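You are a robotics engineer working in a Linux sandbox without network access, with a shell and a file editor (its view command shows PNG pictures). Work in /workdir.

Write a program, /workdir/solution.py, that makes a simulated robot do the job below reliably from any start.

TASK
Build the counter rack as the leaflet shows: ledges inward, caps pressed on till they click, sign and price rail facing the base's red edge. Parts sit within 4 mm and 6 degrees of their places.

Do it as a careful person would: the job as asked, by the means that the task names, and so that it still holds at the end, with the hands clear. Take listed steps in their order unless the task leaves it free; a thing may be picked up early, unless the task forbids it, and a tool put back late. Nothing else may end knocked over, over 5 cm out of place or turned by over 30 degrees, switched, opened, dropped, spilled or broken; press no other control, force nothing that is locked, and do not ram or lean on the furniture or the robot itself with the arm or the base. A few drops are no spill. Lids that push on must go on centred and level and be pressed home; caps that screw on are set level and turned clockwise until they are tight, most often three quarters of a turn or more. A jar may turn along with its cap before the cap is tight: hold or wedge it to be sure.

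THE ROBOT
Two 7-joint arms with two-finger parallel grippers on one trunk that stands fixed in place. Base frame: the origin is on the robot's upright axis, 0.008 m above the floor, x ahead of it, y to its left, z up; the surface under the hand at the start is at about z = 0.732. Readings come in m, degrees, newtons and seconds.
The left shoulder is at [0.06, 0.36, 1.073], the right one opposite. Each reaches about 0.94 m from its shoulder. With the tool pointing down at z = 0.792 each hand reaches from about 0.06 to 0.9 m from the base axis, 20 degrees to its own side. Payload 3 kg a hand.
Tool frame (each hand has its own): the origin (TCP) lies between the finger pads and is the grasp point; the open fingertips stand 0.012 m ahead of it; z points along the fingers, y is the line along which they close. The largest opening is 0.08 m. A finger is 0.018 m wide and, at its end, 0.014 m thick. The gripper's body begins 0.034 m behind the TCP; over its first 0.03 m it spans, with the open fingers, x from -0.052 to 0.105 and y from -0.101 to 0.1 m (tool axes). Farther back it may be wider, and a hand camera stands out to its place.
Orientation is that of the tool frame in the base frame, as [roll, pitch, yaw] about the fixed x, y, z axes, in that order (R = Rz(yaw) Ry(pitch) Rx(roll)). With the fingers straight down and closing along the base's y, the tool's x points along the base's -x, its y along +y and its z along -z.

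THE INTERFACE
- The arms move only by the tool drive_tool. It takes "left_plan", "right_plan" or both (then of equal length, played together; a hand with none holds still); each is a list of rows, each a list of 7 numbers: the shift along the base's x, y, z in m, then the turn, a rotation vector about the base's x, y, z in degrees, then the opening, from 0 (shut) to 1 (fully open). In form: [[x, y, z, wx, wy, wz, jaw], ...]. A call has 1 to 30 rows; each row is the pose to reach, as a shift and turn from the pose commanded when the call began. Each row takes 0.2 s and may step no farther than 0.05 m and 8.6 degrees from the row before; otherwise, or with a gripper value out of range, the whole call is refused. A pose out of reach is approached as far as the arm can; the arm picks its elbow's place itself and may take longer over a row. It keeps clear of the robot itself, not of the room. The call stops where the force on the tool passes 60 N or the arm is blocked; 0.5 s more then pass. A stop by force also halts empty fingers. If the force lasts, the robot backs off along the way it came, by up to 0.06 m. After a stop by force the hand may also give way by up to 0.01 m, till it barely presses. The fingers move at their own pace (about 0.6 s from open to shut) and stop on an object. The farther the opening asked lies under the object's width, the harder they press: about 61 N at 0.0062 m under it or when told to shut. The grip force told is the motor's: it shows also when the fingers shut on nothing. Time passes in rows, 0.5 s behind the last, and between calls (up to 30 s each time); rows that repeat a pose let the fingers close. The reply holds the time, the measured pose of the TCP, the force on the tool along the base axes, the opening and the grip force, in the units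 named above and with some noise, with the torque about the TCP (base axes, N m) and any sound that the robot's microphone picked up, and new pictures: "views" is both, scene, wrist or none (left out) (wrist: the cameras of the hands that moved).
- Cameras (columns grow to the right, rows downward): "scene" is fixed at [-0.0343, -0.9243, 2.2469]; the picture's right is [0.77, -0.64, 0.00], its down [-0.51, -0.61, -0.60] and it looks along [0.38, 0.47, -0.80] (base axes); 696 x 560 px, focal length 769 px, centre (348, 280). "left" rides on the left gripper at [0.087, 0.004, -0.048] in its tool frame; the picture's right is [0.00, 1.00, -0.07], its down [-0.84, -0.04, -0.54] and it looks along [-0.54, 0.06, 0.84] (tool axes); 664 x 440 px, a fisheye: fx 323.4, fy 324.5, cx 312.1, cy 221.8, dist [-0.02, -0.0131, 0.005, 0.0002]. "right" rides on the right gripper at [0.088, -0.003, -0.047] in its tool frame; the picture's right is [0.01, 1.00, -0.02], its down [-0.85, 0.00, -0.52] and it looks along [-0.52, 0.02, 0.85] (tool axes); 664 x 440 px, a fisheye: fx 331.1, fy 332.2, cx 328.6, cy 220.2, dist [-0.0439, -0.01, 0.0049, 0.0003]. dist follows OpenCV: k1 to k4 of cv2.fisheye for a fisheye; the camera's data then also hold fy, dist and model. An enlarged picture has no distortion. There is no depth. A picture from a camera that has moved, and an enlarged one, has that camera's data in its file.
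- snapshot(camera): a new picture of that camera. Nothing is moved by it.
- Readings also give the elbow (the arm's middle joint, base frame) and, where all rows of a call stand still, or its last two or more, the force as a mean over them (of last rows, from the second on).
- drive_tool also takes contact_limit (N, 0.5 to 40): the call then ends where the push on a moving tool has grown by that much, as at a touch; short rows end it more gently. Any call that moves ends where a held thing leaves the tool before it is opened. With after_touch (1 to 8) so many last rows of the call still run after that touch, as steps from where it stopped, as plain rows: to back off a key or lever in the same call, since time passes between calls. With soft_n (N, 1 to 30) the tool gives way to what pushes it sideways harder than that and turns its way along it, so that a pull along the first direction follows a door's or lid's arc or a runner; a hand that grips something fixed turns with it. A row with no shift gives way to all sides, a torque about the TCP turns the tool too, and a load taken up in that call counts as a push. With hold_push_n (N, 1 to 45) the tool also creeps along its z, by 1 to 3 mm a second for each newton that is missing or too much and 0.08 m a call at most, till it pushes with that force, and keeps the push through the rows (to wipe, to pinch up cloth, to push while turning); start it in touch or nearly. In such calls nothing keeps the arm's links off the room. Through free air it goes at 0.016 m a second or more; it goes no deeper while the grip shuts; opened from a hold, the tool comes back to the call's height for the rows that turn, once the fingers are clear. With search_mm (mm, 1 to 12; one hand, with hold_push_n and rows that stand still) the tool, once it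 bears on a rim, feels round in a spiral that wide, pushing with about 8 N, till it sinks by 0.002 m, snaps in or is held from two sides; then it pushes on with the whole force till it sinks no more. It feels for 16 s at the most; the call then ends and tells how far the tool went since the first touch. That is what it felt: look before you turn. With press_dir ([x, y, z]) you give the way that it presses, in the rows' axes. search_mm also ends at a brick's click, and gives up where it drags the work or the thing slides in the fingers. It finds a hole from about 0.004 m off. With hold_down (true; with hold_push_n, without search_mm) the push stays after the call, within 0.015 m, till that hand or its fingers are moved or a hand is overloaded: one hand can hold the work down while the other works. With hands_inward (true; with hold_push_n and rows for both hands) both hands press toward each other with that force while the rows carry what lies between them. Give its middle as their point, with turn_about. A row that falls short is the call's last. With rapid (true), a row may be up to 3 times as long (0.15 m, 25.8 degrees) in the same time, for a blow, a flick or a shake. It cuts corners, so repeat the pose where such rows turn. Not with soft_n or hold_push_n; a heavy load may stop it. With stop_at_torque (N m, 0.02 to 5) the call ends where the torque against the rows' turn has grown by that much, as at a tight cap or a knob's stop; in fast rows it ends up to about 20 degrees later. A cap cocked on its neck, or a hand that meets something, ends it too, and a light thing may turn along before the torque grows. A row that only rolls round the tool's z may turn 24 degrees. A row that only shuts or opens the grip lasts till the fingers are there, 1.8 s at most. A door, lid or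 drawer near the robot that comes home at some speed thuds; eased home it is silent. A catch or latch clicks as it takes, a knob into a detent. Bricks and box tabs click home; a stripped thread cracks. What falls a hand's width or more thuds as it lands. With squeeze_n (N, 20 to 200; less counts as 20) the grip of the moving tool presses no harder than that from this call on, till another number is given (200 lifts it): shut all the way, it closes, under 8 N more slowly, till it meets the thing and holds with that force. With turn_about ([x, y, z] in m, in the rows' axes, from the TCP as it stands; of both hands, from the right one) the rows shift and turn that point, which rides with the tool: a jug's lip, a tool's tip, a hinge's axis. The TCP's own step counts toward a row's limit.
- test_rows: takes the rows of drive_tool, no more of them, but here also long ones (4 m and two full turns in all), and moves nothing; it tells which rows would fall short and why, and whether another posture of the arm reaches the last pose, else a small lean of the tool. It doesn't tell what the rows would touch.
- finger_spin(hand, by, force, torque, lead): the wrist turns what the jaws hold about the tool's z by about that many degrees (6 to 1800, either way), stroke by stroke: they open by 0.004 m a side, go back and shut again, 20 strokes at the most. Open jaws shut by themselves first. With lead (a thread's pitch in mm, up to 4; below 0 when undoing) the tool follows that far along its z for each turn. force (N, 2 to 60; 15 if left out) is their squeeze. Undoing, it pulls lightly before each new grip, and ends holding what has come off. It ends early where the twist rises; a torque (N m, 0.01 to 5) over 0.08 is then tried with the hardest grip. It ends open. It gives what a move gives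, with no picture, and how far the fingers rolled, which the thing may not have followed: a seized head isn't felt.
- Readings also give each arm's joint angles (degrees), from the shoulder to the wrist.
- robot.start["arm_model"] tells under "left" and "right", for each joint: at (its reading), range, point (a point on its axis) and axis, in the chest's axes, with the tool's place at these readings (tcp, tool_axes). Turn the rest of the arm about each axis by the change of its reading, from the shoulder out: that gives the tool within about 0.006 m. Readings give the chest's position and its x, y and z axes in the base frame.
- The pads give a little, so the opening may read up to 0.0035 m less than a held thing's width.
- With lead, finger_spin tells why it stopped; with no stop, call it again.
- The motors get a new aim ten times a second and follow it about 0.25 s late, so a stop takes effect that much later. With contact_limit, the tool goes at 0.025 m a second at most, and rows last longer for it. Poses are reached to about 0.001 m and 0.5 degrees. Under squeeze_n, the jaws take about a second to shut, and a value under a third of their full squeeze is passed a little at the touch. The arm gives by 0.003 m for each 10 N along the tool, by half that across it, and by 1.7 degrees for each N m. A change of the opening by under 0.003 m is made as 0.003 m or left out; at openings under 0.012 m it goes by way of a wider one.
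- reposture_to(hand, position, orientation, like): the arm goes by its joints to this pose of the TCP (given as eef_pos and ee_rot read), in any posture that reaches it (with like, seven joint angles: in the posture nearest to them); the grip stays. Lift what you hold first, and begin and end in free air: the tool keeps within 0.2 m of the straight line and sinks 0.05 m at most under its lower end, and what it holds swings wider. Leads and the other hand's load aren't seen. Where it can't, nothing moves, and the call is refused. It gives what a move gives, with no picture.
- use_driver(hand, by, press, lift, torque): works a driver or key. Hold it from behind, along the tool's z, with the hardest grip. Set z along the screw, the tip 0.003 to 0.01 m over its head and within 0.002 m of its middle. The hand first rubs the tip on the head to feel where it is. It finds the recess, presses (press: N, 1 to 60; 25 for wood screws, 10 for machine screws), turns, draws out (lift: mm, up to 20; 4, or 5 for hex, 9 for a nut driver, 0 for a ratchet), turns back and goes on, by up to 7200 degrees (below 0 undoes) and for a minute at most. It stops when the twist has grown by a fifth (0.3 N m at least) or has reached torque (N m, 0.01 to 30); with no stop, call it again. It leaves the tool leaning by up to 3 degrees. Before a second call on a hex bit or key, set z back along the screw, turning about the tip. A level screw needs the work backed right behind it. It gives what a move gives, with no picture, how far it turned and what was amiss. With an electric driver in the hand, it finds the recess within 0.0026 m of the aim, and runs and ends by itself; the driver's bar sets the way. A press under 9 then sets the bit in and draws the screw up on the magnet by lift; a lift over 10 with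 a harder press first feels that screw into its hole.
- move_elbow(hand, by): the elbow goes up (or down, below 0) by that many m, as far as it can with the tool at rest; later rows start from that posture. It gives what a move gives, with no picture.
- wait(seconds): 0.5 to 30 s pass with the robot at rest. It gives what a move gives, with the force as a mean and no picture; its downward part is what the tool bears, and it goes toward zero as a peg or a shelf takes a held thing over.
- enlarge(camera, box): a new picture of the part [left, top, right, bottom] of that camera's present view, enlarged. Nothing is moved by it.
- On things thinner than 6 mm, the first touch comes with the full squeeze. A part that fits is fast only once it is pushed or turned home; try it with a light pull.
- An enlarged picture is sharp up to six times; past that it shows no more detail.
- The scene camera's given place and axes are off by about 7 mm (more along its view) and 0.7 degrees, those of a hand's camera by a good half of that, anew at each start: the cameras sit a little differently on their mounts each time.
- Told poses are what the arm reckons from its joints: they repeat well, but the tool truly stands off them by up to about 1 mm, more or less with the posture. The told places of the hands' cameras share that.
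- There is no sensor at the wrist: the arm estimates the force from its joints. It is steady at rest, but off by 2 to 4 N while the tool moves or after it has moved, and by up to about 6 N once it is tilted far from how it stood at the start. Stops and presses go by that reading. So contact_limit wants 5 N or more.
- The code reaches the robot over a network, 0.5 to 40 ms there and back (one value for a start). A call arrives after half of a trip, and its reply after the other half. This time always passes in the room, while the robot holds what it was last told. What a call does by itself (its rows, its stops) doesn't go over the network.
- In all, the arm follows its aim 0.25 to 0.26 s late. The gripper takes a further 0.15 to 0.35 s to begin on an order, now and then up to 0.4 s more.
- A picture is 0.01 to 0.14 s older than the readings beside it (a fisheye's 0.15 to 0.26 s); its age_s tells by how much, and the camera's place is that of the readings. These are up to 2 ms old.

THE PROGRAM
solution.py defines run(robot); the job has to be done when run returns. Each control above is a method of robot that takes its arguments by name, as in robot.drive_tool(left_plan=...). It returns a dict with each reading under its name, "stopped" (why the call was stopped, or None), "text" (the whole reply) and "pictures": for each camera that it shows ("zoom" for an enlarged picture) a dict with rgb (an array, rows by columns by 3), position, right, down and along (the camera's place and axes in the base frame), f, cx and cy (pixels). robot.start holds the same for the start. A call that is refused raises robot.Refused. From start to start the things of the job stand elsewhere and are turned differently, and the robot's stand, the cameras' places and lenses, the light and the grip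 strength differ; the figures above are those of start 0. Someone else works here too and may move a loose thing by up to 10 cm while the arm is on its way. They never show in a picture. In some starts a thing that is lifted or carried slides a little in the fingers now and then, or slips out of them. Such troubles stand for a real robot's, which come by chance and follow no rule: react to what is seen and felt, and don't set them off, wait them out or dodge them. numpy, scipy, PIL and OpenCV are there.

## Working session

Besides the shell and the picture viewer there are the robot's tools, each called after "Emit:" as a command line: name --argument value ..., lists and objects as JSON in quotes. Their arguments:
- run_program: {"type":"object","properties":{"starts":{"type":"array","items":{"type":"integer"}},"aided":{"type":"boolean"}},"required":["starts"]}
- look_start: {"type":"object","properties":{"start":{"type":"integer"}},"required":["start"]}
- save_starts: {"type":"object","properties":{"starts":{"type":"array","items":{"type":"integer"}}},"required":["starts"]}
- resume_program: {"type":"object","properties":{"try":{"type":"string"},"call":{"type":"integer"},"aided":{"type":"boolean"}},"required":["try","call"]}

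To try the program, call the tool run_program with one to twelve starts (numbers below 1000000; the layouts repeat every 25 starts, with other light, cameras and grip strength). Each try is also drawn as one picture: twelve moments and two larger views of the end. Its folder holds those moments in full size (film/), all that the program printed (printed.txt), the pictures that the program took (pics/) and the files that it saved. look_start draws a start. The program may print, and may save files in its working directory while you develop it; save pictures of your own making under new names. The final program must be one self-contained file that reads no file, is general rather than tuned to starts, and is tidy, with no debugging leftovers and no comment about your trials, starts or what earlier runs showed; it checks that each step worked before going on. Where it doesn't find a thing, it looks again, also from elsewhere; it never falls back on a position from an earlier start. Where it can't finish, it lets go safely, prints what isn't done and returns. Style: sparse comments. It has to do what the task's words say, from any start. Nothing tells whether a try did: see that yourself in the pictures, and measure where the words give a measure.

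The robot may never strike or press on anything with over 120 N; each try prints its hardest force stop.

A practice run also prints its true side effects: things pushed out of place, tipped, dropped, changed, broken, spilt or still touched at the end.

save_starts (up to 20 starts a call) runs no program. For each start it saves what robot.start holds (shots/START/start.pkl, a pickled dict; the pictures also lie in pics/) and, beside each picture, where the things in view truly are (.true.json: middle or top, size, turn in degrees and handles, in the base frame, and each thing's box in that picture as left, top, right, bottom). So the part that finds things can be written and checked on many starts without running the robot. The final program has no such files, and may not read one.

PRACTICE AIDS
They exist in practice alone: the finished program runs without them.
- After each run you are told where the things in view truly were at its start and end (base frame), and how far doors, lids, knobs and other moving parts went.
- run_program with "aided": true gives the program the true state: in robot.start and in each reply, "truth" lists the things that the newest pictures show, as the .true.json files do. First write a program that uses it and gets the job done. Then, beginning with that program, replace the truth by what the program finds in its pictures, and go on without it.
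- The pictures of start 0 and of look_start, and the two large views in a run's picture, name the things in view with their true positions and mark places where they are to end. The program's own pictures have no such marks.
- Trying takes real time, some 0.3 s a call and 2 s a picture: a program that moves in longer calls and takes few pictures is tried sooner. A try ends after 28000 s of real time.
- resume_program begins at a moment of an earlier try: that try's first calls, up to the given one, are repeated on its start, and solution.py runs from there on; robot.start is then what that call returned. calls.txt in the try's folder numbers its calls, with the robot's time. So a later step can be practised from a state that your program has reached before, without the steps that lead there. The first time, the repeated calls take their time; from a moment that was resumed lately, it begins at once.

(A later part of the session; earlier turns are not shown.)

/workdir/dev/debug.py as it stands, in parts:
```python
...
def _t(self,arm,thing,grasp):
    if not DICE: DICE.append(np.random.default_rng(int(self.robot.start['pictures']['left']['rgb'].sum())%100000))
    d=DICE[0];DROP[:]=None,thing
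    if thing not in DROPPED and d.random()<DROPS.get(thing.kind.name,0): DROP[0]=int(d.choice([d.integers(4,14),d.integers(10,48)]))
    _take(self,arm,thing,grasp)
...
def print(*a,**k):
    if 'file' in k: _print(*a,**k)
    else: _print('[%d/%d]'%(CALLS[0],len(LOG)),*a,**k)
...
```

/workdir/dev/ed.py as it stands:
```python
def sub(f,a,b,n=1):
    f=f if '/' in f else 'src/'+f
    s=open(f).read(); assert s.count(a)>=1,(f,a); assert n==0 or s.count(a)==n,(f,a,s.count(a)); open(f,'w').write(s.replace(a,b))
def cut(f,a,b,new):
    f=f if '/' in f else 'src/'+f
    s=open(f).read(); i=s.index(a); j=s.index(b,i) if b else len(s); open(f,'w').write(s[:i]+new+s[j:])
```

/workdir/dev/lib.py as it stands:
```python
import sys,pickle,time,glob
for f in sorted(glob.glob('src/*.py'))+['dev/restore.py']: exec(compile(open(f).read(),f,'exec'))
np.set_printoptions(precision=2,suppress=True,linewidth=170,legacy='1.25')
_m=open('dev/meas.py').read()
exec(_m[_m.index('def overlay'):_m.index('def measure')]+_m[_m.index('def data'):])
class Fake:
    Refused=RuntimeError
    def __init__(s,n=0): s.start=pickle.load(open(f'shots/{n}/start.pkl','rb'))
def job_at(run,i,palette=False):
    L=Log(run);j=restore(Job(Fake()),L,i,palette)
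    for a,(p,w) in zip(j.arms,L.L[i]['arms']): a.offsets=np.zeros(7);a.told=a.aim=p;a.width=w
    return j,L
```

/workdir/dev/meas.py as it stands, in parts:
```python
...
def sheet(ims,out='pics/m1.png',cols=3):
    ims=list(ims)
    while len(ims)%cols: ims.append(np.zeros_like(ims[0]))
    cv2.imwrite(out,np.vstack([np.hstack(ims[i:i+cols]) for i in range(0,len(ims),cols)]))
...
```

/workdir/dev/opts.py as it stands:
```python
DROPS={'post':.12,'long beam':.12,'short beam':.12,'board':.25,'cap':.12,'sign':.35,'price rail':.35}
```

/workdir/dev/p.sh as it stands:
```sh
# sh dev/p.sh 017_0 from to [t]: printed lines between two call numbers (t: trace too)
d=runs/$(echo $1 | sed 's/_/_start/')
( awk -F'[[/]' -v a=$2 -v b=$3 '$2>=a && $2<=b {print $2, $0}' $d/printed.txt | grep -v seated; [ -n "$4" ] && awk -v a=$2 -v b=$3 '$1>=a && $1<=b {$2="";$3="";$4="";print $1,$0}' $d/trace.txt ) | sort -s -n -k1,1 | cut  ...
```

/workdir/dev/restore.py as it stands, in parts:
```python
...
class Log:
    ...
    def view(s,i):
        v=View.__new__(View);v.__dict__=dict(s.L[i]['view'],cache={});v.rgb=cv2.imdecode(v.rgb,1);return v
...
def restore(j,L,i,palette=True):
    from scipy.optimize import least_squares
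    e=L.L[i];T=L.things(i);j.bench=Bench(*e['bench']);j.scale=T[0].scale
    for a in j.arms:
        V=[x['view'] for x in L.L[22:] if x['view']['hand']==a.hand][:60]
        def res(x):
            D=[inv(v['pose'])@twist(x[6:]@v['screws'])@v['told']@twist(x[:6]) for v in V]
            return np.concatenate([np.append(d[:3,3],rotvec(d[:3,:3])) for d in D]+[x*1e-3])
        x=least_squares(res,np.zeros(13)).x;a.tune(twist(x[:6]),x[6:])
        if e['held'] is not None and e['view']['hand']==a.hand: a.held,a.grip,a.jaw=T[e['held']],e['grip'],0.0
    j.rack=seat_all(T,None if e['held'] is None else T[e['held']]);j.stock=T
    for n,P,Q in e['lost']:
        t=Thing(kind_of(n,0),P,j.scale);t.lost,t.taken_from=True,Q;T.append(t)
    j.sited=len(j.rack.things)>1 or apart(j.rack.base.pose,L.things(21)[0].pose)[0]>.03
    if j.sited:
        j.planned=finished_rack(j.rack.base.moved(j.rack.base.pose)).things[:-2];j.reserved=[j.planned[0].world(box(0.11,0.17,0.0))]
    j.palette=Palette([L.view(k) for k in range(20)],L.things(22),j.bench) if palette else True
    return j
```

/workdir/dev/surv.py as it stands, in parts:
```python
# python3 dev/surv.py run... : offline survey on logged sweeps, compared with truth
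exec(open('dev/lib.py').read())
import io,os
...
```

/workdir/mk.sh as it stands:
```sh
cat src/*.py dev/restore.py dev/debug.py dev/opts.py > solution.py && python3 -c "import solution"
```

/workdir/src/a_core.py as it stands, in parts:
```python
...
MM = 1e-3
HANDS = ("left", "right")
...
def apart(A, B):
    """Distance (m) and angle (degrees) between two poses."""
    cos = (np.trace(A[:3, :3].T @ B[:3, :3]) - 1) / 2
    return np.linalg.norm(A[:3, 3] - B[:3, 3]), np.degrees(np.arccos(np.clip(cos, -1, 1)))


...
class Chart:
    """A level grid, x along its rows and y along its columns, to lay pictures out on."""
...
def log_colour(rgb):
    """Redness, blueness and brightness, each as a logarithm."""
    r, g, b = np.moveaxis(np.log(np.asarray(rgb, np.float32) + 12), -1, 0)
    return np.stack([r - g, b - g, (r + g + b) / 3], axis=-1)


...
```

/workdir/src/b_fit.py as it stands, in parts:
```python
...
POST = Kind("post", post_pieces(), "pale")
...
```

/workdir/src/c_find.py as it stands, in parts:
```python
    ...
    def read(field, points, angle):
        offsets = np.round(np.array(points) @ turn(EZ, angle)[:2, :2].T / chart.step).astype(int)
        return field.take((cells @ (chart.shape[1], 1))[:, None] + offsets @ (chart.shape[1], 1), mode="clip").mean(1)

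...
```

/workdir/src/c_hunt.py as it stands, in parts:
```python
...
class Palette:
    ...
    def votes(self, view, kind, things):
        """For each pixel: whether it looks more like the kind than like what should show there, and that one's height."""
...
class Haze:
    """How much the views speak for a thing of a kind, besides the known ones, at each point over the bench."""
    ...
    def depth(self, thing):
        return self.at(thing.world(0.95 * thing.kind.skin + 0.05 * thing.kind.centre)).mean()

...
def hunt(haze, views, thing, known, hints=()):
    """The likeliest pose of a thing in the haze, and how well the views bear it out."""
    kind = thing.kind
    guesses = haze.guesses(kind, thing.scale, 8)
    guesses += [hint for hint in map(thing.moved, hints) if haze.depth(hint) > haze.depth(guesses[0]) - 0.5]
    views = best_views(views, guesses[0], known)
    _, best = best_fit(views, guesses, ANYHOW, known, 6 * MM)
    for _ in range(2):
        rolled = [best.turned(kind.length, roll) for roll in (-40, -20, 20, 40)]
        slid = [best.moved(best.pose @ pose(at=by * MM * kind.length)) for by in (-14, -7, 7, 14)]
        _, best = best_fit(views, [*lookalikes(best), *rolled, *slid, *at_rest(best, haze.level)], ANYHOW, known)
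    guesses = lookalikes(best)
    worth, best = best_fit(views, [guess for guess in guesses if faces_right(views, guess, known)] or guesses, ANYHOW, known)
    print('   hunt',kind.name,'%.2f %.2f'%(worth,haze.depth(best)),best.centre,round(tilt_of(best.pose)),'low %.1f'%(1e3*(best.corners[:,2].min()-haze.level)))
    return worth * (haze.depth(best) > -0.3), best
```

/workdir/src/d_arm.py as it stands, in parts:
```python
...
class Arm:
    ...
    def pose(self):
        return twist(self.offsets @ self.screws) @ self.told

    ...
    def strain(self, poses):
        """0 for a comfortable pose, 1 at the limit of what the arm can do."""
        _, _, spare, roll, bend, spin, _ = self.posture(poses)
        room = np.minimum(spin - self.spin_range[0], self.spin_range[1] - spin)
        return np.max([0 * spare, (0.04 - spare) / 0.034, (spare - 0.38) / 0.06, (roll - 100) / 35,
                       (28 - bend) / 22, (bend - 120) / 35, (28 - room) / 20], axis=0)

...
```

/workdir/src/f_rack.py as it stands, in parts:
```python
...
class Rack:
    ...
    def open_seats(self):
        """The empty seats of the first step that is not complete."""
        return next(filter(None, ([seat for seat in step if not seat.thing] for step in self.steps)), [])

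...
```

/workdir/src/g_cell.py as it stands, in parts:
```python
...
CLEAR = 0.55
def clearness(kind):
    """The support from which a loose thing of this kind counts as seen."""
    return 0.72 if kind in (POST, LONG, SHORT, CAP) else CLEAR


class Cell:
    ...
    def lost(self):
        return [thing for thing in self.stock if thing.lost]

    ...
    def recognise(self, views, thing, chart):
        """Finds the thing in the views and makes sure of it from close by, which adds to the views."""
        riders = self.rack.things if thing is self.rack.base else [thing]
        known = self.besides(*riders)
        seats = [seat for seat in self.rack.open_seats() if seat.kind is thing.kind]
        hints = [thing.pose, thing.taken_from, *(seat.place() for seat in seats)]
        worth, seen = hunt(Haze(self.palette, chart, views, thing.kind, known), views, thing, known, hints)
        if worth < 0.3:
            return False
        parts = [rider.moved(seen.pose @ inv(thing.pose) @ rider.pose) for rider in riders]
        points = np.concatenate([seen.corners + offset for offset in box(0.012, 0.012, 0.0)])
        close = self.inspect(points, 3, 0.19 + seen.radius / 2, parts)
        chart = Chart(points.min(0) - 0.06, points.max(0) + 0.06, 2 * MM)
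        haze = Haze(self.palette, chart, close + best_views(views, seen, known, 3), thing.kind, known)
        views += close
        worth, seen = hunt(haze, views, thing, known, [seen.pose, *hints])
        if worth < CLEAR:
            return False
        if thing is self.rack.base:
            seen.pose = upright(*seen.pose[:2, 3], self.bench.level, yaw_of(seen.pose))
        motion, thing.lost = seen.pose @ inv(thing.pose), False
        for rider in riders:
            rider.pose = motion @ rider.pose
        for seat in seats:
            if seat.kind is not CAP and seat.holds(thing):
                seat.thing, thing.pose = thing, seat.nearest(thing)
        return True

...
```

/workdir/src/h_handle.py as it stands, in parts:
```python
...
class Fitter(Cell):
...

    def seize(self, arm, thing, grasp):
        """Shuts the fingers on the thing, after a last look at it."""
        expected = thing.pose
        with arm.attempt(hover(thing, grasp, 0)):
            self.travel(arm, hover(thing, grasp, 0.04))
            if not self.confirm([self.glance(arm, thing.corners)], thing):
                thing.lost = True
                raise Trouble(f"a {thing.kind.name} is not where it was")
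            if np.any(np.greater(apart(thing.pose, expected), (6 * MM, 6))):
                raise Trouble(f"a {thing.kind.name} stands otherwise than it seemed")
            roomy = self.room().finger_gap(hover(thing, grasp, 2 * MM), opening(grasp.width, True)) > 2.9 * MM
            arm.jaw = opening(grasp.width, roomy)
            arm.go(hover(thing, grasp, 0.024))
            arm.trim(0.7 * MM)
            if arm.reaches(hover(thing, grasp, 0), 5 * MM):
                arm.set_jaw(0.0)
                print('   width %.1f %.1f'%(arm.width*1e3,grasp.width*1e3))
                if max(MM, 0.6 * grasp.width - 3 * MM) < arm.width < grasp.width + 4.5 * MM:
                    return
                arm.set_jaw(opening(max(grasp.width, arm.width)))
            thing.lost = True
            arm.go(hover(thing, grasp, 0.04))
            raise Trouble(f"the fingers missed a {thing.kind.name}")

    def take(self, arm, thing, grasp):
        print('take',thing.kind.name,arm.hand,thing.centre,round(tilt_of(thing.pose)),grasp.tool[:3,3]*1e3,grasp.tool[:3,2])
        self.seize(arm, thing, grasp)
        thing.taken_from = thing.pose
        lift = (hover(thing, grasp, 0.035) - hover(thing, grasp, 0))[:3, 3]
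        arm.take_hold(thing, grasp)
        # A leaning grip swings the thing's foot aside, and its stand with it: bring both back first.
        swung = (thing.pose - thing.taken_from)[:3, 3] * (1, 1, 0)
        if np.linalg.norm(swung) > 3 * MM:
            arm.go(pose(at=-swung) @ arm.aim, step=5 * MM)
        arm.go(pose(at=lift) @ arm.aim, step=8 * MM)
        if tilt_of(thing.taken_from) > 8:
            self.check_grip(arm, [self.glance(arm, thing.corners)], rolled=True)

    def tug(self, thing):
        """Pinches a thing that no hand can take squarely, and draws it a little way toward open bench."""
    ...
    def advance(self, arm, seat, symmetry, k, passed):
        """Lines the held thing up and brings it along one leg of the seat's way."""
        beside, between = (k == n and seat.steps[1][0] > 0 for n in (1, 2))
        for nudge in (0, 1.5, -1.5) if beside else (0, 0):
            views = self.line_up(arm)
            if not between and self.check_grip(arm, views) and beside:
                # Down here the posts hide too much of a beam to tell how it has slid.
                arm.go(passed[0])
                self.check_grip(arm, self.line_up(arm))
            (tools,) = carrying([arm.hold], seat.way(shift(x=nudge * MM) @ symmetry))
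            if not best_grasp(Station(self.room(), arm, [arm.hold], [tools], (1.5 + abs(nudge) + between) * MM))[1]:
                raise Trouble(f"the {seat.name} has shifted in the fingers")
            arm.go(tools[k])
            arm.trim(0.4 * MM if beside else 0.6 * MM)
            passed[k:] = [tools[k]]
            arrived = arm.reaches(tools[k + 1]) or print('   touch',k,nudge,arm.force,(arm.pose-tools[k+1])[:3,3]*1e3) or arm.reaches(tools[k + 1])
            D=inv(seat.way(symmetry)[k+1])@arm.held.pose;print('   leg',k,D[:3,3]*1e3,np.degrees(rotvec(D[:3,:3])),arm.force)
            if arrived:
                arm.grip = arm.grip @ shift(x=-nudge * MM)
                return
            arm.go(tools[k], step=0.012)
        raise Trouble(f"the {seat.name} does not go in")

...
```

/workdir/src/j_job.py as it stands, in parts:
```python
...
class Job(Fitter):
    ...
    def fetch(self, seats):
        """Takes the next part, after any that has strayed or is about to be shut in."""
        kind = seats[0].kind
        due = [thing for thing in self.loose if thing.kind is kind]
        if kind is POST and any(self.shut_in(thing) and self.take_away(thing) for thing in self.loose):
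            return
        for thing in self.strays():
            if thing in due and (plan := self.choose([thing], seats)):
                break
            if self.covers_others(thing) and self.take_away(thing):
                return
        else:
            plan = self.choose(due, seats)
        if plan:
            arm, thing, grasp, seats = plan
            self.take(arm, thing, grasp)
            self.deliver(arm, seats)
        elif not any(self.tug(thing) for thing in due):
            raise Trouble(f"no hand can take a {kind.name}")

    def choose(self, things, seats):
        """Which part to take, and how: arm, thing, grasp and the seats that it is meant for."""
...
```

```bash
cd /workdir && export OMP_NUM_THREADS=1 && cat > /tmp/e.py <<'E'
exec(open('dev/lib.py').read())
j,L=job_at('028_111',88,True)
t=j.lost[0];V=[L.view(i) for i in range(85,89)]
spot=np.array([.6,-.1,.8]);known=j.things
def go():
    h=Haze(j.palette,Chart(spot-.3,spot+.3,3*MM),V,POST,known)
    w,s=hunt(h,V,t,known,[t.pose]);return s
s=go()
ims=[cv2.resize(v.rgb[...,::-1],(330,330)) for v in V]+[cv2.resize(np.uint8(127+127*j.palette.votes(v,POST,known)[...,:1]).repeat(3,2),(330,330)) for v in V]
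P=j.palette
extra=[(log_colour(np.linspace(240,255,6)[:,None].repeat(3,1))-w)/(0.04,0.05,0.4) for w in P.woods.values()]
P.trees['post']=KDTree(np.vstack([P.trees['post'].data,*extra]))
go()
ims+=[cv2.resize(np.uint8(127+127*j.palette.votes(v,POST,known)[...,:1]).repeat(3,2),(330,330)) for v in V]
sheet(ims,cols=4)
t.pose,t.lost=s.pose,False
print(j.choose([t],j.rack.open_seats()))
E
python3 /tmp/e.py | cut -c1-200 | head
```

```text
   hunt post 0.88 -0.40 [ 0.55 -0.12  0.77] 108 low -11.8
   hunt post 0.88 -0.35 [ 0.55 -0.12  0.77] 108 low -11.8
   costs [[99.0, 4.7]]
(<__main__.Arm object at 0x7ff1bc4682f0>, <__main__.Thing object at 0x7ff1bc46c600>, Grasp(tool=array([[-0.02,  1.  ,  0.04,  0.  ],
       [ 0.5 ,  0.04, -0.87,  0.01],
       [-0.87, -0.  , -0.5 ,  0.15],
       [ 0.  ,  0.  ,  0.  ,  1.  ]]), grip=array([[-0.02,  0.5 , -0.87,  0.12],
       [ 1.  ,  0.04,  0.  , -0.  ],
       [ 0.04, -0.87, -0.5 ,  0.09],
       [ 0.  ,  0.  ,  0.  ,  1.  ]]), width=0.02890689858551273, cost=3.054689012291265), [<__main__.Seat object at 0x7ff1bc87a190>])
```

View /workdir/pics/m1.png

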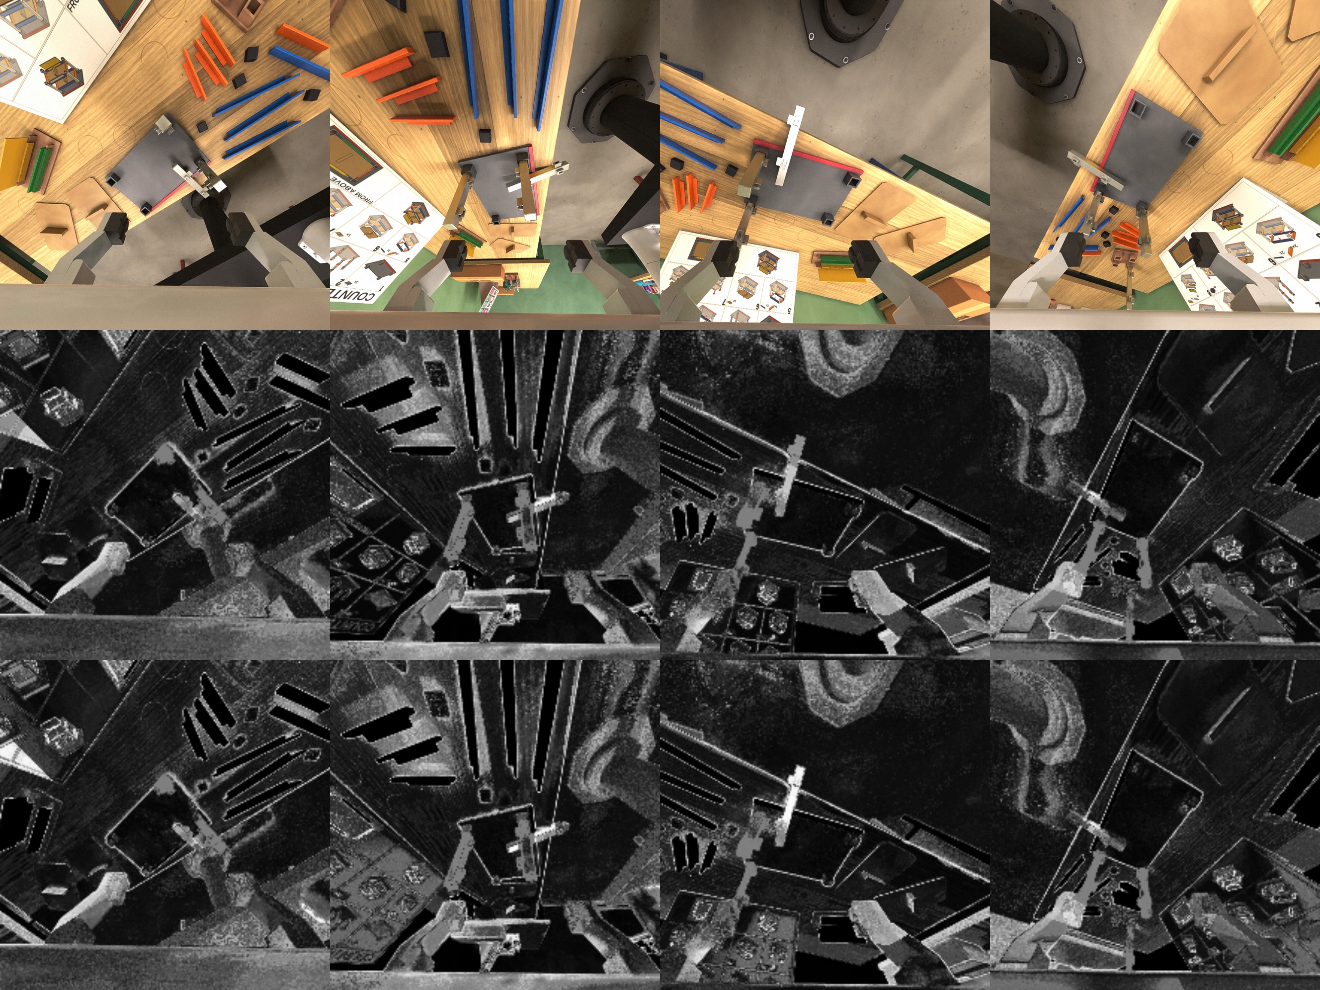

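```bash
cd /workdir && export OMP_NUM_THREADS=1 && cat > /tmp/e.py <<'E'
exec(open('dev/ed.py').read())
sub('src/c_hunt.py','return worth * (haze.depth(best) > -0.3), best','return worth + 0.6 * min(haze.depth(best) + 0.2, 0), best')
sub('src/g_cell.py','''        if worth < 0.3:
            return False''','''        if worth < 0.35:
            return False''')
sub('src/g_cell.py','''        if worth < CLEAR:
            return False
        if thing is self.rack.base:''','''        if worth < (CLEAR + clearness(thing.kind)) / 2:
            return False
        if thing is self.rack.base:''')
sub('src/j_job.py','''        elif not any(self.tug(thing) for thing in due):
''','''        elif not any(self.tug(thing) for thing in due):
            for thing in due:
                thing.lost = True
''')
E
python3 /tmp/e.py; sh dev/p.sh 028_52 600 760 | grep -v -E "confirm|jogged" | head -60; sh dev/p.sh 028_176 225 330 | grep -v -E "jogged" | head -60
```

```text
[601/121]    leg 2 [-0.55  0.07  0.69] [ 0.05 -0.16  0.05] [-0.6  0.2  1.3]
[606/123]    costs [[1.5], [1.5], [1.5]]
[606/123] take long beam right [ 0.7  -0.32  0.75] 0 [19.57  0.   24.32] [ 0.5  -0.   -0.87]
[614/124]    width 3.9 4.8
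[615/124] mount lower rear beam right
[621/126]    track 0.84 0.75 [ 0.26 -0.01] 0.17 0.14
[621/126]    grip 0.90 [0.88 0.88] [ 0.37 -0.11 -0.23] [-0.06 -0.48  0.19]
[627/126]    leg 0 [ 0.28 -0.26 -0.31] [0.35 0.26 0.33] [-0.7  0.  -1.5]
[630/128]    track 0.81 0.77 [0.08 0.26] 0.11 0.18
[630/128]    grip 0.92 [0.89 0.93] [ 0.1   0.08 -0.03] [ 0.19  0.07 -0.2 ]
[633/128]    touch 1 0 [ 2.6  0.6 -2.3] [ 4.43 -0.09  0.57]
[634/128]    leg 1 [-0.56 -1.86  0.6 ] [0.33 0.1  0.75] [ 9.1  0.3 -2.6]
[637/130]    track 0.79 0.78 [-0.3  -0.16] 0.09 0.17
[640/130]    leg 2 [ 1.01  3.62 -0.04] [ 0.5  -0.31 -1.94] [-1.8  0.1 -0.5]
[645/132] Setback: the lower rear beam may not sit right
[665/136]    rack 0.81 [-0.09  0.01] 0.04
[665/136] Setback: the lower rear beam does not sit right
[678/140]    hunt long beam 0.94 0.41 [0.71 0.04 0.79] 6 low 38.6
[689/143]    hunt long beam 0.87 0.55 [0.71 0.04 0.8 ] 6 low 38.8
[702/147]    rack 0.82 [-0.02  0.39] 0.16
[702/147]    costs [[4.2]]
[702/147] take long beam right [0.71 0.04 0.8 ] 6 [-12.75   0.    28.04] [ 0.17 -0.   -0.98]
[719/148]    width 3.6 4.8
[720/148] mount lower rear beam right
[729/150]    track 0.87 0.77 [ 0.04 -0.2 ] 0.14 0.17
[729/150]    grip 0.90 [0.9  0.88] [0.27 0.09 0.03] [-0.03 -0.13 -0.03]
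[732/150]    leg 0 [ 0.   -0.02  0.37] [-0.18  0.28  0.09] [-1.1 -0.7 -1.1]
[735/152]    track 0.84 0.83 [-0.23 -0.06] 0.16 0.16
[735/152]    grip 0.91 [0.87 0.95] [-0.39 -0.23  0.11] [ 0.01  0.   -0.04]
[738/152]    leg 1 [ 0.   -0.12  0.14] [ 0.32  0.08 -0.02] [-1.1  0.2 -2.4]
[741/154]    track 0.82 0.80 [0.18 0.16] 0.05 0.2
[743/154]    leg 2 [-0.04  0.18  0.44] [0.32 0.08 0.04] [-0.7 -0.4 -1.3]
[748/156]    costs [[0.0], [0.0]]
[748/156] take board left [0.66 0.27 0.74] 0 [ 0.    0.   28.14] [ 0.  0. -1.]
[759/157]    width 11.1 11.5
[760/157] mount lower board left
[760/157] DROP board 6 [0.65 0.27 0.95]
[227/41]    width 22.7 22.7
[228/41] set down cap [ 0.59 -0.33] 0
[228/41] DROP cap 2 [ 0.65 -0.2   0.83]
[230/41] Setback: a cap slipped out of the fingers
[248/45]    hunt cap 0.98 0.21 [ 0.66 -0.2   0.76] 1 low 0.1
[261/48]    hunt cap 0.93 0.41 [ 0.66 -0.2   0.75] 1 low 0.2
[261/48]    confirm post 0.86 [-0.39 -0.42] 0.77
[261/48]    confirm post 0.82 [ 0.07 -0.08] 0.64
[261/48]    confirm post 0.85 [ 0.   -0.27] 0.42
[261/48]    confirm long beam 0.83 [-0.45 -0.38] 0.11
[261/48]    confirm long beam 0.94 [-0.02 -0.  ] 0.0
[261/48]    confirm long beam 0.87 [-0.18 -0.36] 0.05
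[261/48]    confirm long beam 0.9 [-0.13 -0.14] 0.06
[261/48]    confirm short beam 0.94 [0.08 0.51] 0.1
[261/48]    confirm short beam 0.72 [0.03 4.35] 179.98
[261/48]    confirm short beam 0.88 [-0.13 -0.44] 0.03
[261/48]    confirm short beam 0.93 [0.22 0.12] 0.04
[261/48]    confirm cap 0.98 [-0.04  0.  ] 0.14
[261/48]    confirm cap 0.96 [ 0.   -0.02] 0.07
[261/48]    confirm cap 0.95 [ 0.   -0.13] 0.28
[275/52]    hunt short beam 0.89 0.17 [ 0.65 -0.53  0.76] 3 low -1.3
[285/55]    hunt short beam 0.89 0.52 [ 0.65 -0.53  0.76] 0 low -0.6
[285/55]    confirm post 0.84 [-0.15  0.06] 0.35
[285/55]    confirm post 0.89 [-0.56  0.36] 0.32
[285/55]    confirm post 0.92 [-0.41 -0.05] 0.32
[285/55]    confirm long beam 0.94 [-0.35  0.29] 0.06
[285/55]    confirm long beam 0.89 [-0.46  0.32] 0.03
[285/55]    confirm long beam 0.96 [-0.5  0.3] 0.05
[285/55]    confirm long beam 0.9 [-0.04  0.3 ] 0.12
[285/55]    confirm short beam 0.9 [-0.16 -0.74] 0.09
[285/55]    confirm short beam 0.9 [-0.39  0.48] 0.07
[285/55]    confirm short beam 0.79 [1.74 0.87] 0.53
[285/55]    confirm board 0.84 [-0.2   0.64] 0.0
[285/55]    confirm cap 0.97 [-0.46 -0.04] 0.19
[285/55]    confirm cap 0.98 [-0.21  0.24] 0.06
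[285/55]    confirm cap 0.98 [-0.25  0.18] 0.01
[285/55]    confirm cap 0.97 [-0.32  0.52] 0.06
[285/55]    confirm price rail 0.81 [-0.2   0.03] 0.25
[285/55]    confirm sign 0.86 [-0.32 -8.42] 1.58
[297/57]    rack 0.32 [2.   1.78] 0.12
[297/57] Setback: the rack is not where it was
[309/61]    hunt base 0.88 0.45 [0.77 0.11 0.75] 0 low -0.3
[318/64]    hunt base 0.90 0.55 [0.77 0.11 0.75] 0 low 0.1
[318/64]    confirm post 0.8 [0.33 0.31] 1.66
[318/64]    confirm post 0.83 [ 0.16 -0.1 ] 0.48
[318/64]    confirm long beam 0.84 [-0.93  0.53] 2.19
[318/64]    confirm long beam 0.96 [-0.02 -0.95] 0.01
[318/64]    confirm long beam 0.87 [ 0.02 -0.15] 0.09
[318/64]    confirm short beam 0.92 [-0.15  0.26] 0.02
[318/64]    confirm short beam 0.93 [ 0.42 -1.79] 179.77
[318/64]    confirm short beam 0.94 [-1.82 -0.73] 0.77
[318/64]    confirm board 0.79 [-0.21 -0.33] 0.28
[318/64]    confirm cap 0.97 [0.07 0.36] 0.03
[318/64]    confirm cap 0.98 [ 0.08 -0.18] 0.26
[318/64]    confirm cap 0.96 [ 0.14 -0.  ] 0.15
[318/64]    confirm cap 0.94 [ 0.24 -0.36] 0.06
[318/64]    confirm price rail 0.83 [0.46 0.31] 0.34
[318/64]    confirm sign 0.8 [0.55 8.89] 1.64
[324/66]    rack 0.89 [0.27 0.02] 0.01
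[324/66] base [0.78 0.11] [array([ 0.67, -0.03]), array([ 0.67, -0.03])] 0.0
```

```bash
cd /workdir && export OMP_NUM_THREADS=1 && cat > /tmp/e.py <<'E'
exec(open('dev/ed.py').read())
sub('src/h_handle.py','''            passed[k:] = [tools[k]]
''','''            passed[k:], force = [tools[k]], arm.force
''')
sub('src/h_handle.py','''            if arrived:
''','''            if arrived and not (beside and np.linalg.norm((arm.force - force)[:2]) > 7):
''')
exec(open('dev/lib.py').read())
L=Log('018_26')
for i in range(150,160): print(i,L.L[i]['call'],L.L[i]['by'][-3:])
E
python3 /tmp/e.py; sh dev/p.sh 018_26 690 790 | grep -v -E "confirm|jogged" | head -30;  grep -h "leg 1" runs/02[78]*/printed.txt | sed 's/.*\[\(.*\)\]$/\1/' | awk '{f=sqrt($1*$1+$2*$2); h[int(f)]++}END{for(k in h)print k,h[k]}' | sort -n
```

```text
150 747 ['line_up', 'watch', 'look_together']
151 748 ['line_up', 'watch', 'look_together']
152 754 ['mount', 'watch', 'look_together']
153 755 ['mount', 'watch', 'look_together']
154 761 ['check_rack', 'inspect', 'glance']
155 765 ['check_rack', 'inspect', 'glance']
156 768 ['check_rack', 'inspect', 'glance']
157 772 ['check_rack', 'inspect', 'glance']
158 775 ['check_rack', 'inspect', 'glance']
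159 778 ['check_rack', 'inspect', 'glance']
[693/139]    leg 0 [-0.48  0.04  0.29] [ 0.09  0.12 -0.16] [ 1.3  0.6 -0.4]
[696/141]    track 0.89 0.84 [-0.15  0.23] 0.01 0.03
[696/141]    grip 0.90 [0.9  0.89] [-0.04  0.18 -0.24] [-0.09  0.04  0.11]
[701/141]    leg 1 [-0.07 -0.01 -0.37] [ 0.13  0.03 -0.19] [ 0.6  0.4 -0.2]
[704/143]    track 0.88 0.83 [-0.01  0.3 ] 0.01 0.0
[704/143]    grip 0.89 [0.88 0.89] [ 0.25 -0.01 -0.02] [-0.02 -0.12 -0.1 ]
[706/143]    leg 2 [-0.28 -0.05 -0.27] [ 0.02  0.01 -0.1 ] [ 0.9  0.8 -1.1]
[709/145]    track 0.87 0.82 [-0.27 -0.48] 0.11 0.05
[709/145]    grip 0.72 [0.73 0.7 ] [ 0.27 -0.18 -0.62] [-0.01 -1.01 -0.05]
[714/145]    leg 3 [-0.18 -0.21  0.96] [-0.19 -0.1  -0.13] [2.  0.1 0.6]
[719/147]    costs [[0.4, 0.4], [4.7, 4.7]]
[719/147] take short beam right [ 0.83 -0.22  0.76] 0 [-15.66   0.    20.7 ] [ 0.  0. -1.]
[732/148]    width 3.9 4.9
[733/148] mount upper right beam right
[743/150]    track 0.91 0.92 [0.74 0.42] 0.03 0.1
[743/150]    grip 0.89 [0.88 0.87] [-0.07  0.15 -0.13] [ 0.11 -0.21 -0.  ]
[745/150]    leg 0 [ 0.07 -0.38  0.03] [-0.03 -0.22 -0.07] [0.9 1.4 0.5]
[748/152]    track 0.91 0.93 [ 0.11 -0.1 ] 0.03 0.1
[748/152]    grip 0.96 [0.95 0.93] [ 0.61 -0.07 -0.52] [0.13 0.44 0.03]
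[750/152]    leg 1 [ 0.34 -0.23  0.62] [-0.15  0.23 -0.01] [-0.7  0.9  4. ]
[755/154]    costs [[99]]
[755/154] Setback: no hand can take a short beam
[772/158]    rack 0.83 [-0.07  0.18] 0.01
[772/158]    costs [[99]]
[772/158] Setback: no hand can take a short beam
[785/162]    rack 0.82 [-0.04  0.01] 0.01
[785/162]    costs [[99]]
[785/162] Setback: no hand can take a short beam
0 80
1 119
2 51
3 11
4 2
9 1
```

```bash
cd /workdir && echo "RESUME=('018_26',155)" > dev/opts.py && sh mk.sh && sed -n 753,757p runs/018_start26/calls.txt | cut -c1-100
```

```text
753 1138.3 s wait
754 1138.3 s enlarge
755 1138.4 s enlarge
756 1144.7 s drive_tool
757 1146.7 s drive_tool
```

Emit:
resume_program --try "018_start26" --call 753 --aided true

```text
start 26: the program ran to its end; ended at 1150 s after 8 calls; force stops 0; side effects: none; picture: runs/029_start26/film.png
truly, at the start (base frame, m): shelf board middle [0.671, 0.491, 0.763], turned 7.0 degrees; yellow header sign middle [0.936, 0.374, 0.796], turned 70.0 degrees; green price rail middle [0.89, 0.391, 0.777], turned 70.0 degrees; shelf board middle [0.641, 0.312, 0.763], turned 6.0 degrees; counter rack base middle [0.756, 0.088, 0.767], turned -68.0 degrees; long beam middle [0.624, 0.005, 0.758], turned -85.0 degrees; long beam middle [0.556, 0.02, 0.758], turned -85.0 degrees; short beam middle [0.815, -0.075, 0.758], turned 9.0 degrees; short beam middle [0.805, -0.118, 0.758], turned 2.0 degrees; short beam middle [0.823, -0.171, 0.758], turned 5.0 degrees; long beam middle [0.661, -0.244, 0.758], turned -93.0 degrees; long beam middle [0.606, -0.217, 0.758], turned -77.0 degrees; short beam middle [0.83, -0.216, 0.758], turned 23.0 degrees; rack post middle [0.846, -0.262, 0.843],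 turned 117.0 degrees; rack post middle [0.799, -0.286, 0.843], turned 27.0 degrees; rack post middle [0.881, -0.311, 0.843], turned 27.0 degrees
truly, at the end (base frame, m): shelf board middle [0.668, -0.034, 0.825], turned 114.0 degrees; yellow header sign middle [0.936, 0.374, 0.796], turned 70.0 degrees; green price rail middle [0.89, 0.391, 0.777], turned 70.0 degrees; shelf board middle [0.641, 0.312, 0.763], turned 6.0 degrees; counter rack base middle [0.668, -0.034, 0.767], turned -66.0 degrees; long beam middle [0.686, -0.376, 0.758], turned -180.0 degrees; long beam middle [0.752, -0.402, 0.758], turned 180.0 degrees; short beam middle [0.625, 0.064, 0.817], turned -156.0 degrees; short beam middle [0.712, -0.131, 0.817], turned 24.0 degrees; short beam middle [0.823, -0.171, 0.758], turned 5.0 degrees; long beam middle [0.726, -0.009, 0.816], turned 114.0 degrees; long beam middle [0.61, -0.058, 0.816], turned -66.0 degrees; short beam middle [0.712, -0.131, 0.905], turned 24.0 degrees; rack post middle [0.683, 0.09, 0.843], turned -156.0 degrees; rack post middle [0.567, 0.039, 0.843], turned -66.0 degrees; rack post middle [0.77, -0.107, 0.843], turned 114.0 degrees
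                                                                                                                                                                                                                                                                                                                                                                                                                                                                                                                                                                                                                                                                                                                                                                                                                                                                                                                                                                                                                                                                                                                                                                                                                                                                                                                                                                                                                                                                                                                                                                                                                                                                                                                                                                                                                                                                                                                                                                                                                                                                                                                                                                                                                                                                                                                                                                                                                                                                                                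                                                                             
real 10 cpu 3 mem 241
```

```bash
cd /workdir && cut -c1-200 runs/029_start26/printed.txt | head -30
```

```text
[0/0]    costs [[0.1]]
[0/0] take short beam right [ 0.82 -0.18  0.76] 0 [ 0.61 -0.   20.67] [-0.09  0.   -1.  ]
[0/0] Setback: the left arm has no clear way
[0/0] Setback: the left arm has no clear way
[0/0] Setback: the left arm has no clear way
[0/0] Setback: the left arm has no clear way
[0/0] Setback: the left arm has no clear way
[0/0] Setback: the left arm has no clear way
[0/0] Setback: the left arm has no clear way
[0/0] Setback: the left arm has no clear way
[0/0] Setback: the left arm has no clear way
[0/0] Setback: the left arm has no clear way
[0/0] Setback: the left arm has no clear way
[0/0] Setback: the left arm has no clear way
[0/0] Setback: the left arm has no clear way
[0/0] Setback: the left arm has no clear way
[0/0] Setback: the left arm has no clear way
[0/0] Setback: the left arm has no clear way
[0/0] Setback: the left arm has no clear way
[0/0] Setback: the left arm has no clear way
[0/0] Setback: the left arm has no clear way
[6/0] Not done: upper left beam, upper rear beam, upper front beam, upper board, cap 1, cap 2, cap 3, cap 4, sign, price rail
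                                                                                                                                                                                                        
real 10 cpu 3 mem 241
```

```bash
cd /workdir && cat >> dev/opts.py <<'E'
_b=Job.build
def _bb(s):
    for a in s.arms: print(a.hand,a.crank,a.neck,a.sense,a.rest,a.offsets,a.mount,a.bracket,a.pose,a.strain(a.pose),a.jaw)
    return False
Job.build=_bb;Job.withdraw=lambda s:0
E
sh mk.sh; head -3 runs/023_start27/calls.txt; head -5 runs/023_start27/printed.txt
```

```text
1 2.0 s drive_tool
2 3.8 s drive_tool
3 4.6 s move_elbow
[0/0] mount sign left
[9/2]    track 0.73 0.82 [ 0.22 -0.11] 0.22 0.05
[9/2]    grip 0.89 [0.91 0.82] [-0.22  0.08 -0.18] [0.13 0.46 0.04]
[11/2]    leg 0 [ 0.18 -0.52 -0.25] [ 0.09 -0.25  0.05] [-0.2  0.2 -2.2]
[14/4]    track 0.75 0.86 [-0.16 -0.07] 0.01 0.06
```

Emit:
resume_program --try "018_start26" --call 753 --aided true

```text
start 26: the program ran to its end; ended at 1138 s after 2 calls; force stops 0; side effects: none; picture: runs/030_start26/film.png
truly, at the start (base frame, m): shelf board middle [0.671, 0.491, 0.763], turned 7.0 degrees; yellow header sign middle [0.936, 0.374, 0.796], turned 70.0 degrees; green price rail middle [0.89, 0.391, 0.777], turned 70.0 degrees; shelf board middle [0.641, 0.312, 0.763], turned 6.0 degrees; counter rack base middle [0.756, 0.088, 0.767], turned -68.0 degrees; long beam middle [0.624, 0.005, 0.758], turned -85.0 degrees; long beam middle [0.556, 0.02, 0.758], turned -85.0 degrees; short beam middle [0.815, -0.075, 0.758], turned 9.0 degrees; short beam middle [0.805, -0.118, 0.758], turned 2.0 degrees; short beam middle [0.823, -0.171, 0.758], turned 5.0 degrees; long beam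 middle [0.661, -0.244, 0.758], turned -93.0 degrees; long beam middle [0.606, -0.217, 0.758], turned -77.0 degrees; short beam middle [0.83, -0.216, 0.758], turned 23.0 degrees; rack post middle [0.846, -0.262, 0.843], turned 117.0 degrees; rack post middle [0.799, -0.286, 0.843], turned 27.0 degrees; rack post middle [0.881, -0.311, 0.843], turned 27.0 degrees
truly, at the end (base frame, m): shelf board middle [0.668, -0.034, 0.825], turned 114.0 degrees; yellow header sign middle [0.936, 0.374, 0.796], turned 70.0 degrees; green price rail middle [0.89, 0.391, 0.777], turned 70.0 degrees; shelf board middle [0.641, 0.312, 0.763], turned 6.0 degrees; counter rack base middle [0.668, -0.034, 0.767], turned -66.0 degrees; long beam middle [0.686, -0.376, 0.758], turned -180.0 degrees; long beam middle [0.752, -0.402, 0.758], turned 180.0 degrees; short beam middle [0.625, 0.064, 0.817], turned -156.0 degrees; short beam middle [0.712, -0.131, 0.817], turned 24.0 degrees; short beam middle [0.823, -0.171, 0.758], turned 5.0 degrees; long beam middle [0.726, -0.009, 0.816], turned 114.0 degrees; long beam middle [0.61, -0.058, 0.816], turned -66.0 degrees; short beam middle [0.712, -0.131, 0.905], turned 24.0 degrees; rack post middle [0.683, 0.09, 0.843], turned -156.0 degrees; rack post middle [0.567, 0.039, 0.843], turned -66.0 degrees; rack post middle [0.77, -0.107, 0.843], turned 114.0 degrees
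                                                                                                                                                                                                                                                                                                                                                                                                                                                                                                                                                                                                                                                                                                                                                                                                                                                                                                                                                                                                                                                                                                                                                                                                                                                                                                                                                                                                                                                                                                                                                                                                                                                                                                                                                                                                                                                                                                                                                                                                                                                                                                                                                                                                                                                                                                                                                                                                                                                                                                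                                                                              
real 2 cpu 1 mem 241
```

```bash
cd /workdir && cut -c1-200 runs/030_start26/printed.txt | head -30
```

```text
[0/0] left 0.12285415692779303 0.08293103234351507 -1.0 [  8.19   1.85   5.74 120.79  -0.24  57.44  14.14] [ 0. -0.  0. -0.  0. -0. -0.] [[ 1. -0.  0.  0.]
 [ 0.  1. -0.  0.]
 [-0.  0.  1. -0.]
 [ 0.  0.  0.  1.]] [[ 0.05 -0.8  -0.6   0.09]
 [ 1.    0.06  0.01 -0.01]
 [ 0.03 -0.6   0.8  -0.05]
 [ 0.    0.    0.    1.  ]] [[-0.64  0.7   0.3   0.42]
 [ 0.64  0.71 -0.29  0.21]
 [-0.42  0.   -0.91  1.14]
 [ 0.    0.    0.    1.  ]] [1.24] 0.0797
[0/0] right 0.29877515793304615 0.31473186207005366 1.0 [ 12.01 -15.09   8.87 132.88   2.6   62.14  19.38] [ 0. -0. -0. -0. -0. -0.  0.] [[ 1. -0.  0.  0.]
 [ 0.  1.  0. -0.]
 [-0. -0.  1.  0.]
 [ 0.  0.  0.  1.]] [[-0.08 -0.79 -0.61  0.08]
 [ 1.   -0.09 -0.02  0.  ]
 [-0.03 -0.6   0.8  -0.05]
 [ 0.    0.    0.    1.  ]] [[-0.92 -0.4   0.    0.7 ]
 [-0.4   0.92  0.   -0.14]
 [-0.    0.   -1.    0.98]
 [ 0.    0.    0.    1.  ]] [0.] 0.0129
[0/0] Not done: upper left beam, upper rear beam, upper front beam, upper board, cap 1, cap 2, cap 3, cap 4, sign, price rail
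                                                                                                                                                                                                        
real 2 cpu 1 mem 241
```

```bash
cd /workdir && export OMP_NUM_THREADS=1 && cat > /tmp/e.py <<'E'
exec(open('dev/lib.py').read())
for n in (0,1,5):
  F=Fake(n);start=F.start
  for h in HANDS:
    m=start['arm_model'][h];chest = pose(np.transpose(start["chest axes"]), start["chest position"])
    T=chest@pose(np.transpose(m['tool_axes']),m['tcp']);a=Arm(F,h)
    print(apart(T,a.pose),a.crank,a.neck)
E
python3 /tmp/e.py
```

```text
(0.0001946111322611356, 0.032411387805277705) 0.08795045721106401 0.20699999999999985
(0.00014698025445615968, 0.0) 0.08805660312359101 0.20710000000000006
(0.00024494897427833616, 0.0) 0.08808654834876888 0.20710000000000006
(0.00017320508075686865, 0.0) 0.08811322261726673 0.20699999999999985
(0.000326438680459254, 0.0) 0.0878623604563342 0.20679999999999987
(0.00031776308690590536, 0.0) 0.08793037075574964 0.20669999999999988
```

```bash
cd /workdir && python3 - <<'E'
exec(open('dev/ed.py').read())
sub('dev/restore.py','''    for a in j.arms:
''','''    for a in j.arms:
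        a.crank,a.neck,a.sense=.088,.207,1.0
''')
exec(open('dev/lib.py').read())
print([Arm(Fake(),h).sense for h in HANDS])
E
echo "RESUME=('018_26',155)" > dev/opts.py && sh mk.sh
```

```text
[-1.0, 1.0]
```

Emit:
resume_program --try "018_start26" --call 753 --aided true

```text
start 26: the program ran to its end; ended at 1773 s after 465 calls; force stops 0; side effects: none; picture: runs/031_start26/film.png
truly, at the start (base frame, m): shelf board middle [0.671, 0.491, 0.763], turned 7.0 degrees; yellow header sign middle [0.936, 0.374, 0.796], turned 70.0 degrees; green price rail middle [0.89, 0.391, 0.777], turned 70.0 degrees; shelf board middle [0.641, 0.312, 0.763], turned 6.0 degrees; counter rack base middle [0.756, 0.088, 0.767], turned -68.0 degrees; long beam middle [0.624, 0.005, 0.758], turned -85.0 degrees; long beam middle [0.556, 0.02, 0.758], turned -85.0 degrees; short beam middle [0.815, -0.075, 0.758], turned 9.0 degrees; short beam middle [0.805, -0.118, 0.758], turned 2.0 degrees; short beam middle [0.823, -0.171, 0.758], turned 5.0 degrees; long beam middle [0.661, -0.244, 0.758], turned -93.0 degrees; long beam middle [0.606, -0.217, 0.758], turned -77.0 degrees; short beam middle [0.83, -0.216, 0.758], turned 23.0 degrees; rack post middle [0.846, -0.262, 0.843], turned 117.0 degrees; rack post middle [0.799, -0.286, 0.843], turned 27.0 degrees; rack post middle [0.881, -0.311, 0.843], turned 27.0 degrees
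truly, at the end (base frame, m): shelf board middle [0.668, -0.034, 0.825], turned 114.0 degrees; yellow header sign middle [0.729, -0.007, 0.937], turned -66.0 degrees; green price rail middle [0.606, -0.061, 0.918], turned -66.0 degrees; shelf board middle [0.668, -0.034, 0.913], turned 114.0 degrees; counter rack base middle [0.668, -0.034, 0.767], turned -66.0 degrees; long beam middle [0.611, -0.059, 0.905], turned -66.0 degrees; long beam middle [0.726, -0.009, 0.905], turned 114.0 degrees; short beam middle [0.625, 0.064, 0.817], turned -156.0 degrees; short beam middle [0.712, -0.131, 0.816], turned 24.0 degrees; short beam middle [0.625, 0.064, 0.905], turned -157.0 degrees; long beam middle [0.726, -0.009, 0.816], turned 114.0 degrees; long beam middle [0.61, -0.058, 0.816], turned -66.0 degrees; short beam middle [0.712, -0.131, 0.905], turned 24.0 degrees; rack post middle [0.683, 0.09, 0.843], turned -156.0 degrees; rack post middle [0.567, 0.039, 0.843], turned -66.0 degrees; rack post middle [0.77, -0.107, 0.843], turned 114.0 degrees
                                                                                                                                                                                                                                                                                                                                                                                                                                                                                                                                                                                                                                                                                                                                                                                                                                                                                                                                                                                                                                                                                                                                                                                                                                                                                                                                                                                    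                                                                                                                                                                                                                                                                                                                                                                                                                                                                                                                                                                                                                                                                                                                                                                                                                                                                                                                                                                                                                                                                                                                                                                                       
real 547 cpu 46 mem 258
```

```bash
cd /workdir && grep -v -E "seated|confirm|track|grip|leg" runs/031_start26/printed.txt | cut -c1-150 | head -40
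```

```text
[0/0]    costs [[99]]
[0/0] tug short beam [-0.04 -0.04  0.  ] 2.325
[10/1]    width 3.4 15.4
[12/1] Setback: the fingers missed a short beam
[26/5]    hunt short beam 0.93 0.45 [ 0.82 -0.18  0.76] 1 low -0.7
[39/8]    hunt short beam 0.90 0.64 [ 0.82 -0.18  0.76] 0 low 0.3
[39/8]    jogged 0.75 0.82 [ -4.48 -13.43]
[53/12]    rack 0.86 [-0.06  0.26] 0.04
[53/12]    costs [[1.4]]
[53/12] take short beam right [ 0.82 -0.18  0.76] 0 [-15.05  -0.    25.57] [-0.09  0.   -1.  ]
[61/13]    width 3.6 4.9
[62/13] mount upper left beam right
[87/19]    costs [[0.9, 0.8], [1.0, 1.2]]
[87/19] take long beam right [ 0.69 -0.37  0.76] 0 [58.71  0.   20.7 ] [ 0.  0. -1.]
[99/20]    width 3.9 4.9
[100/20] mount upper front beam right
[121/26]    costs [[0.3]]
[121/26] take long beam right [ 0.75 -0.4   0.76] 1 [-23.49   0.    20.7 ] [ 0.  0. -1.]
[129/27]    width 4.1 4.9
[130/27] mount upper rear beam right
[149/33]    costs [[0.0]]
[149/33] take board left [0.64 0.31 0.75] 0 [ 0.    0.   28.53] [ 0.  0. -1.]
[157/34]    jogged 0.71 0.81 [ 0.16 -0.17]
[160/34]    width 11.8 11.7
[161/34] mount upper board left
[186/40]    costs [[0.0, 0.0, 0.2, 0.0], [0.0, 0.0, 0.2, 0.0], [0.0, 0.0, 0.2, 0.0], [0.1, 0.1, 0.2, 0.1]]
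[186/40] take cap right [ 0.59 -0.33  0.75] 0 [ 0.61  0.   15.29] [-0.09  0.   -1.  ]
[198/41]    width 22.1 22.7
[199/41] mount cap 3 right
[226/45]   HEARD ['heard: snap']
[226/45]    pressed True [-1.3 -0.5 14.2] 0.4766305826925388
[232/47]    costs [[0.0, 0.0, 0.0], [0.0, 0.0, 0.0], [0.0, 0.0, 0.0]]
[232/47] take cap right [ 0.66 -0.25  0.75] 0 [ 0.    0.   15.32] [ 0.  0. -1.]
[242/48]    width 22.1 22.7
[243/48] mount cap 4 right
[260/52]   HEARD ['heard: snap']
[260/52]    pressed True [-1.8 -0.3 16.6] 0.7249162839443324
[266/54]    costs [[0.0, 0.0], [0.0, 0.0]]
[266/54] take cap right [ 0.67 -0.3   0.75] 0 [ 0.    0.   15.32] [ 0.  0. -1.]
[275/55]    width 22.1 22.7
```

```bash
cd /workdir && tail -3 runs/031_start26/printed.txt | cut -c1-100; python3 - <<'E'
exec(open('dev/ed.py').read())
sub('dev/restore.py','.207,1.0','.207,-a.side')
sub('src/h_handle.py','''def seize(self, arm, thing, grasp):
        """Shuts the fingers on the thing, after a last look at it."""''','''def seize(self, arm, thing, grasp, skewed=False):
        """Shuts the fingers on the thing, after a last look at it."""''')
sub('src/h_handle.py','''if max(MM, 0.6 * grasp.width - 3 * MM) < arm.width''','''if max(MM, 0 if skewed else 0.6 * grasp.width - 3 * MM) < arm.width''')
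sub('src/h_handle.py','''                self.seize(arm, thing, grasp)
                thing.pose, thing.lost''','''                self.seize(arm, thing, grasp, skewed=True)
                thing.pose, thing.lost''')
E
echo "DROPS={'post':.12,'long beam':.12,'short beam':.12,'board':.25,'cap':.15,'sign':.35,'price rail':.35}" > dev/opts.py; sed -i 's/int(d.choice(\[d.integers(4,14),d.integers(10,48)\]))/int(d.integers(6,44))/' dev/debug.py; sh mk.sh
```

```text
[463/91] The rack is built.
                                                                                                    
real 547 cpu 46 mem 258
```

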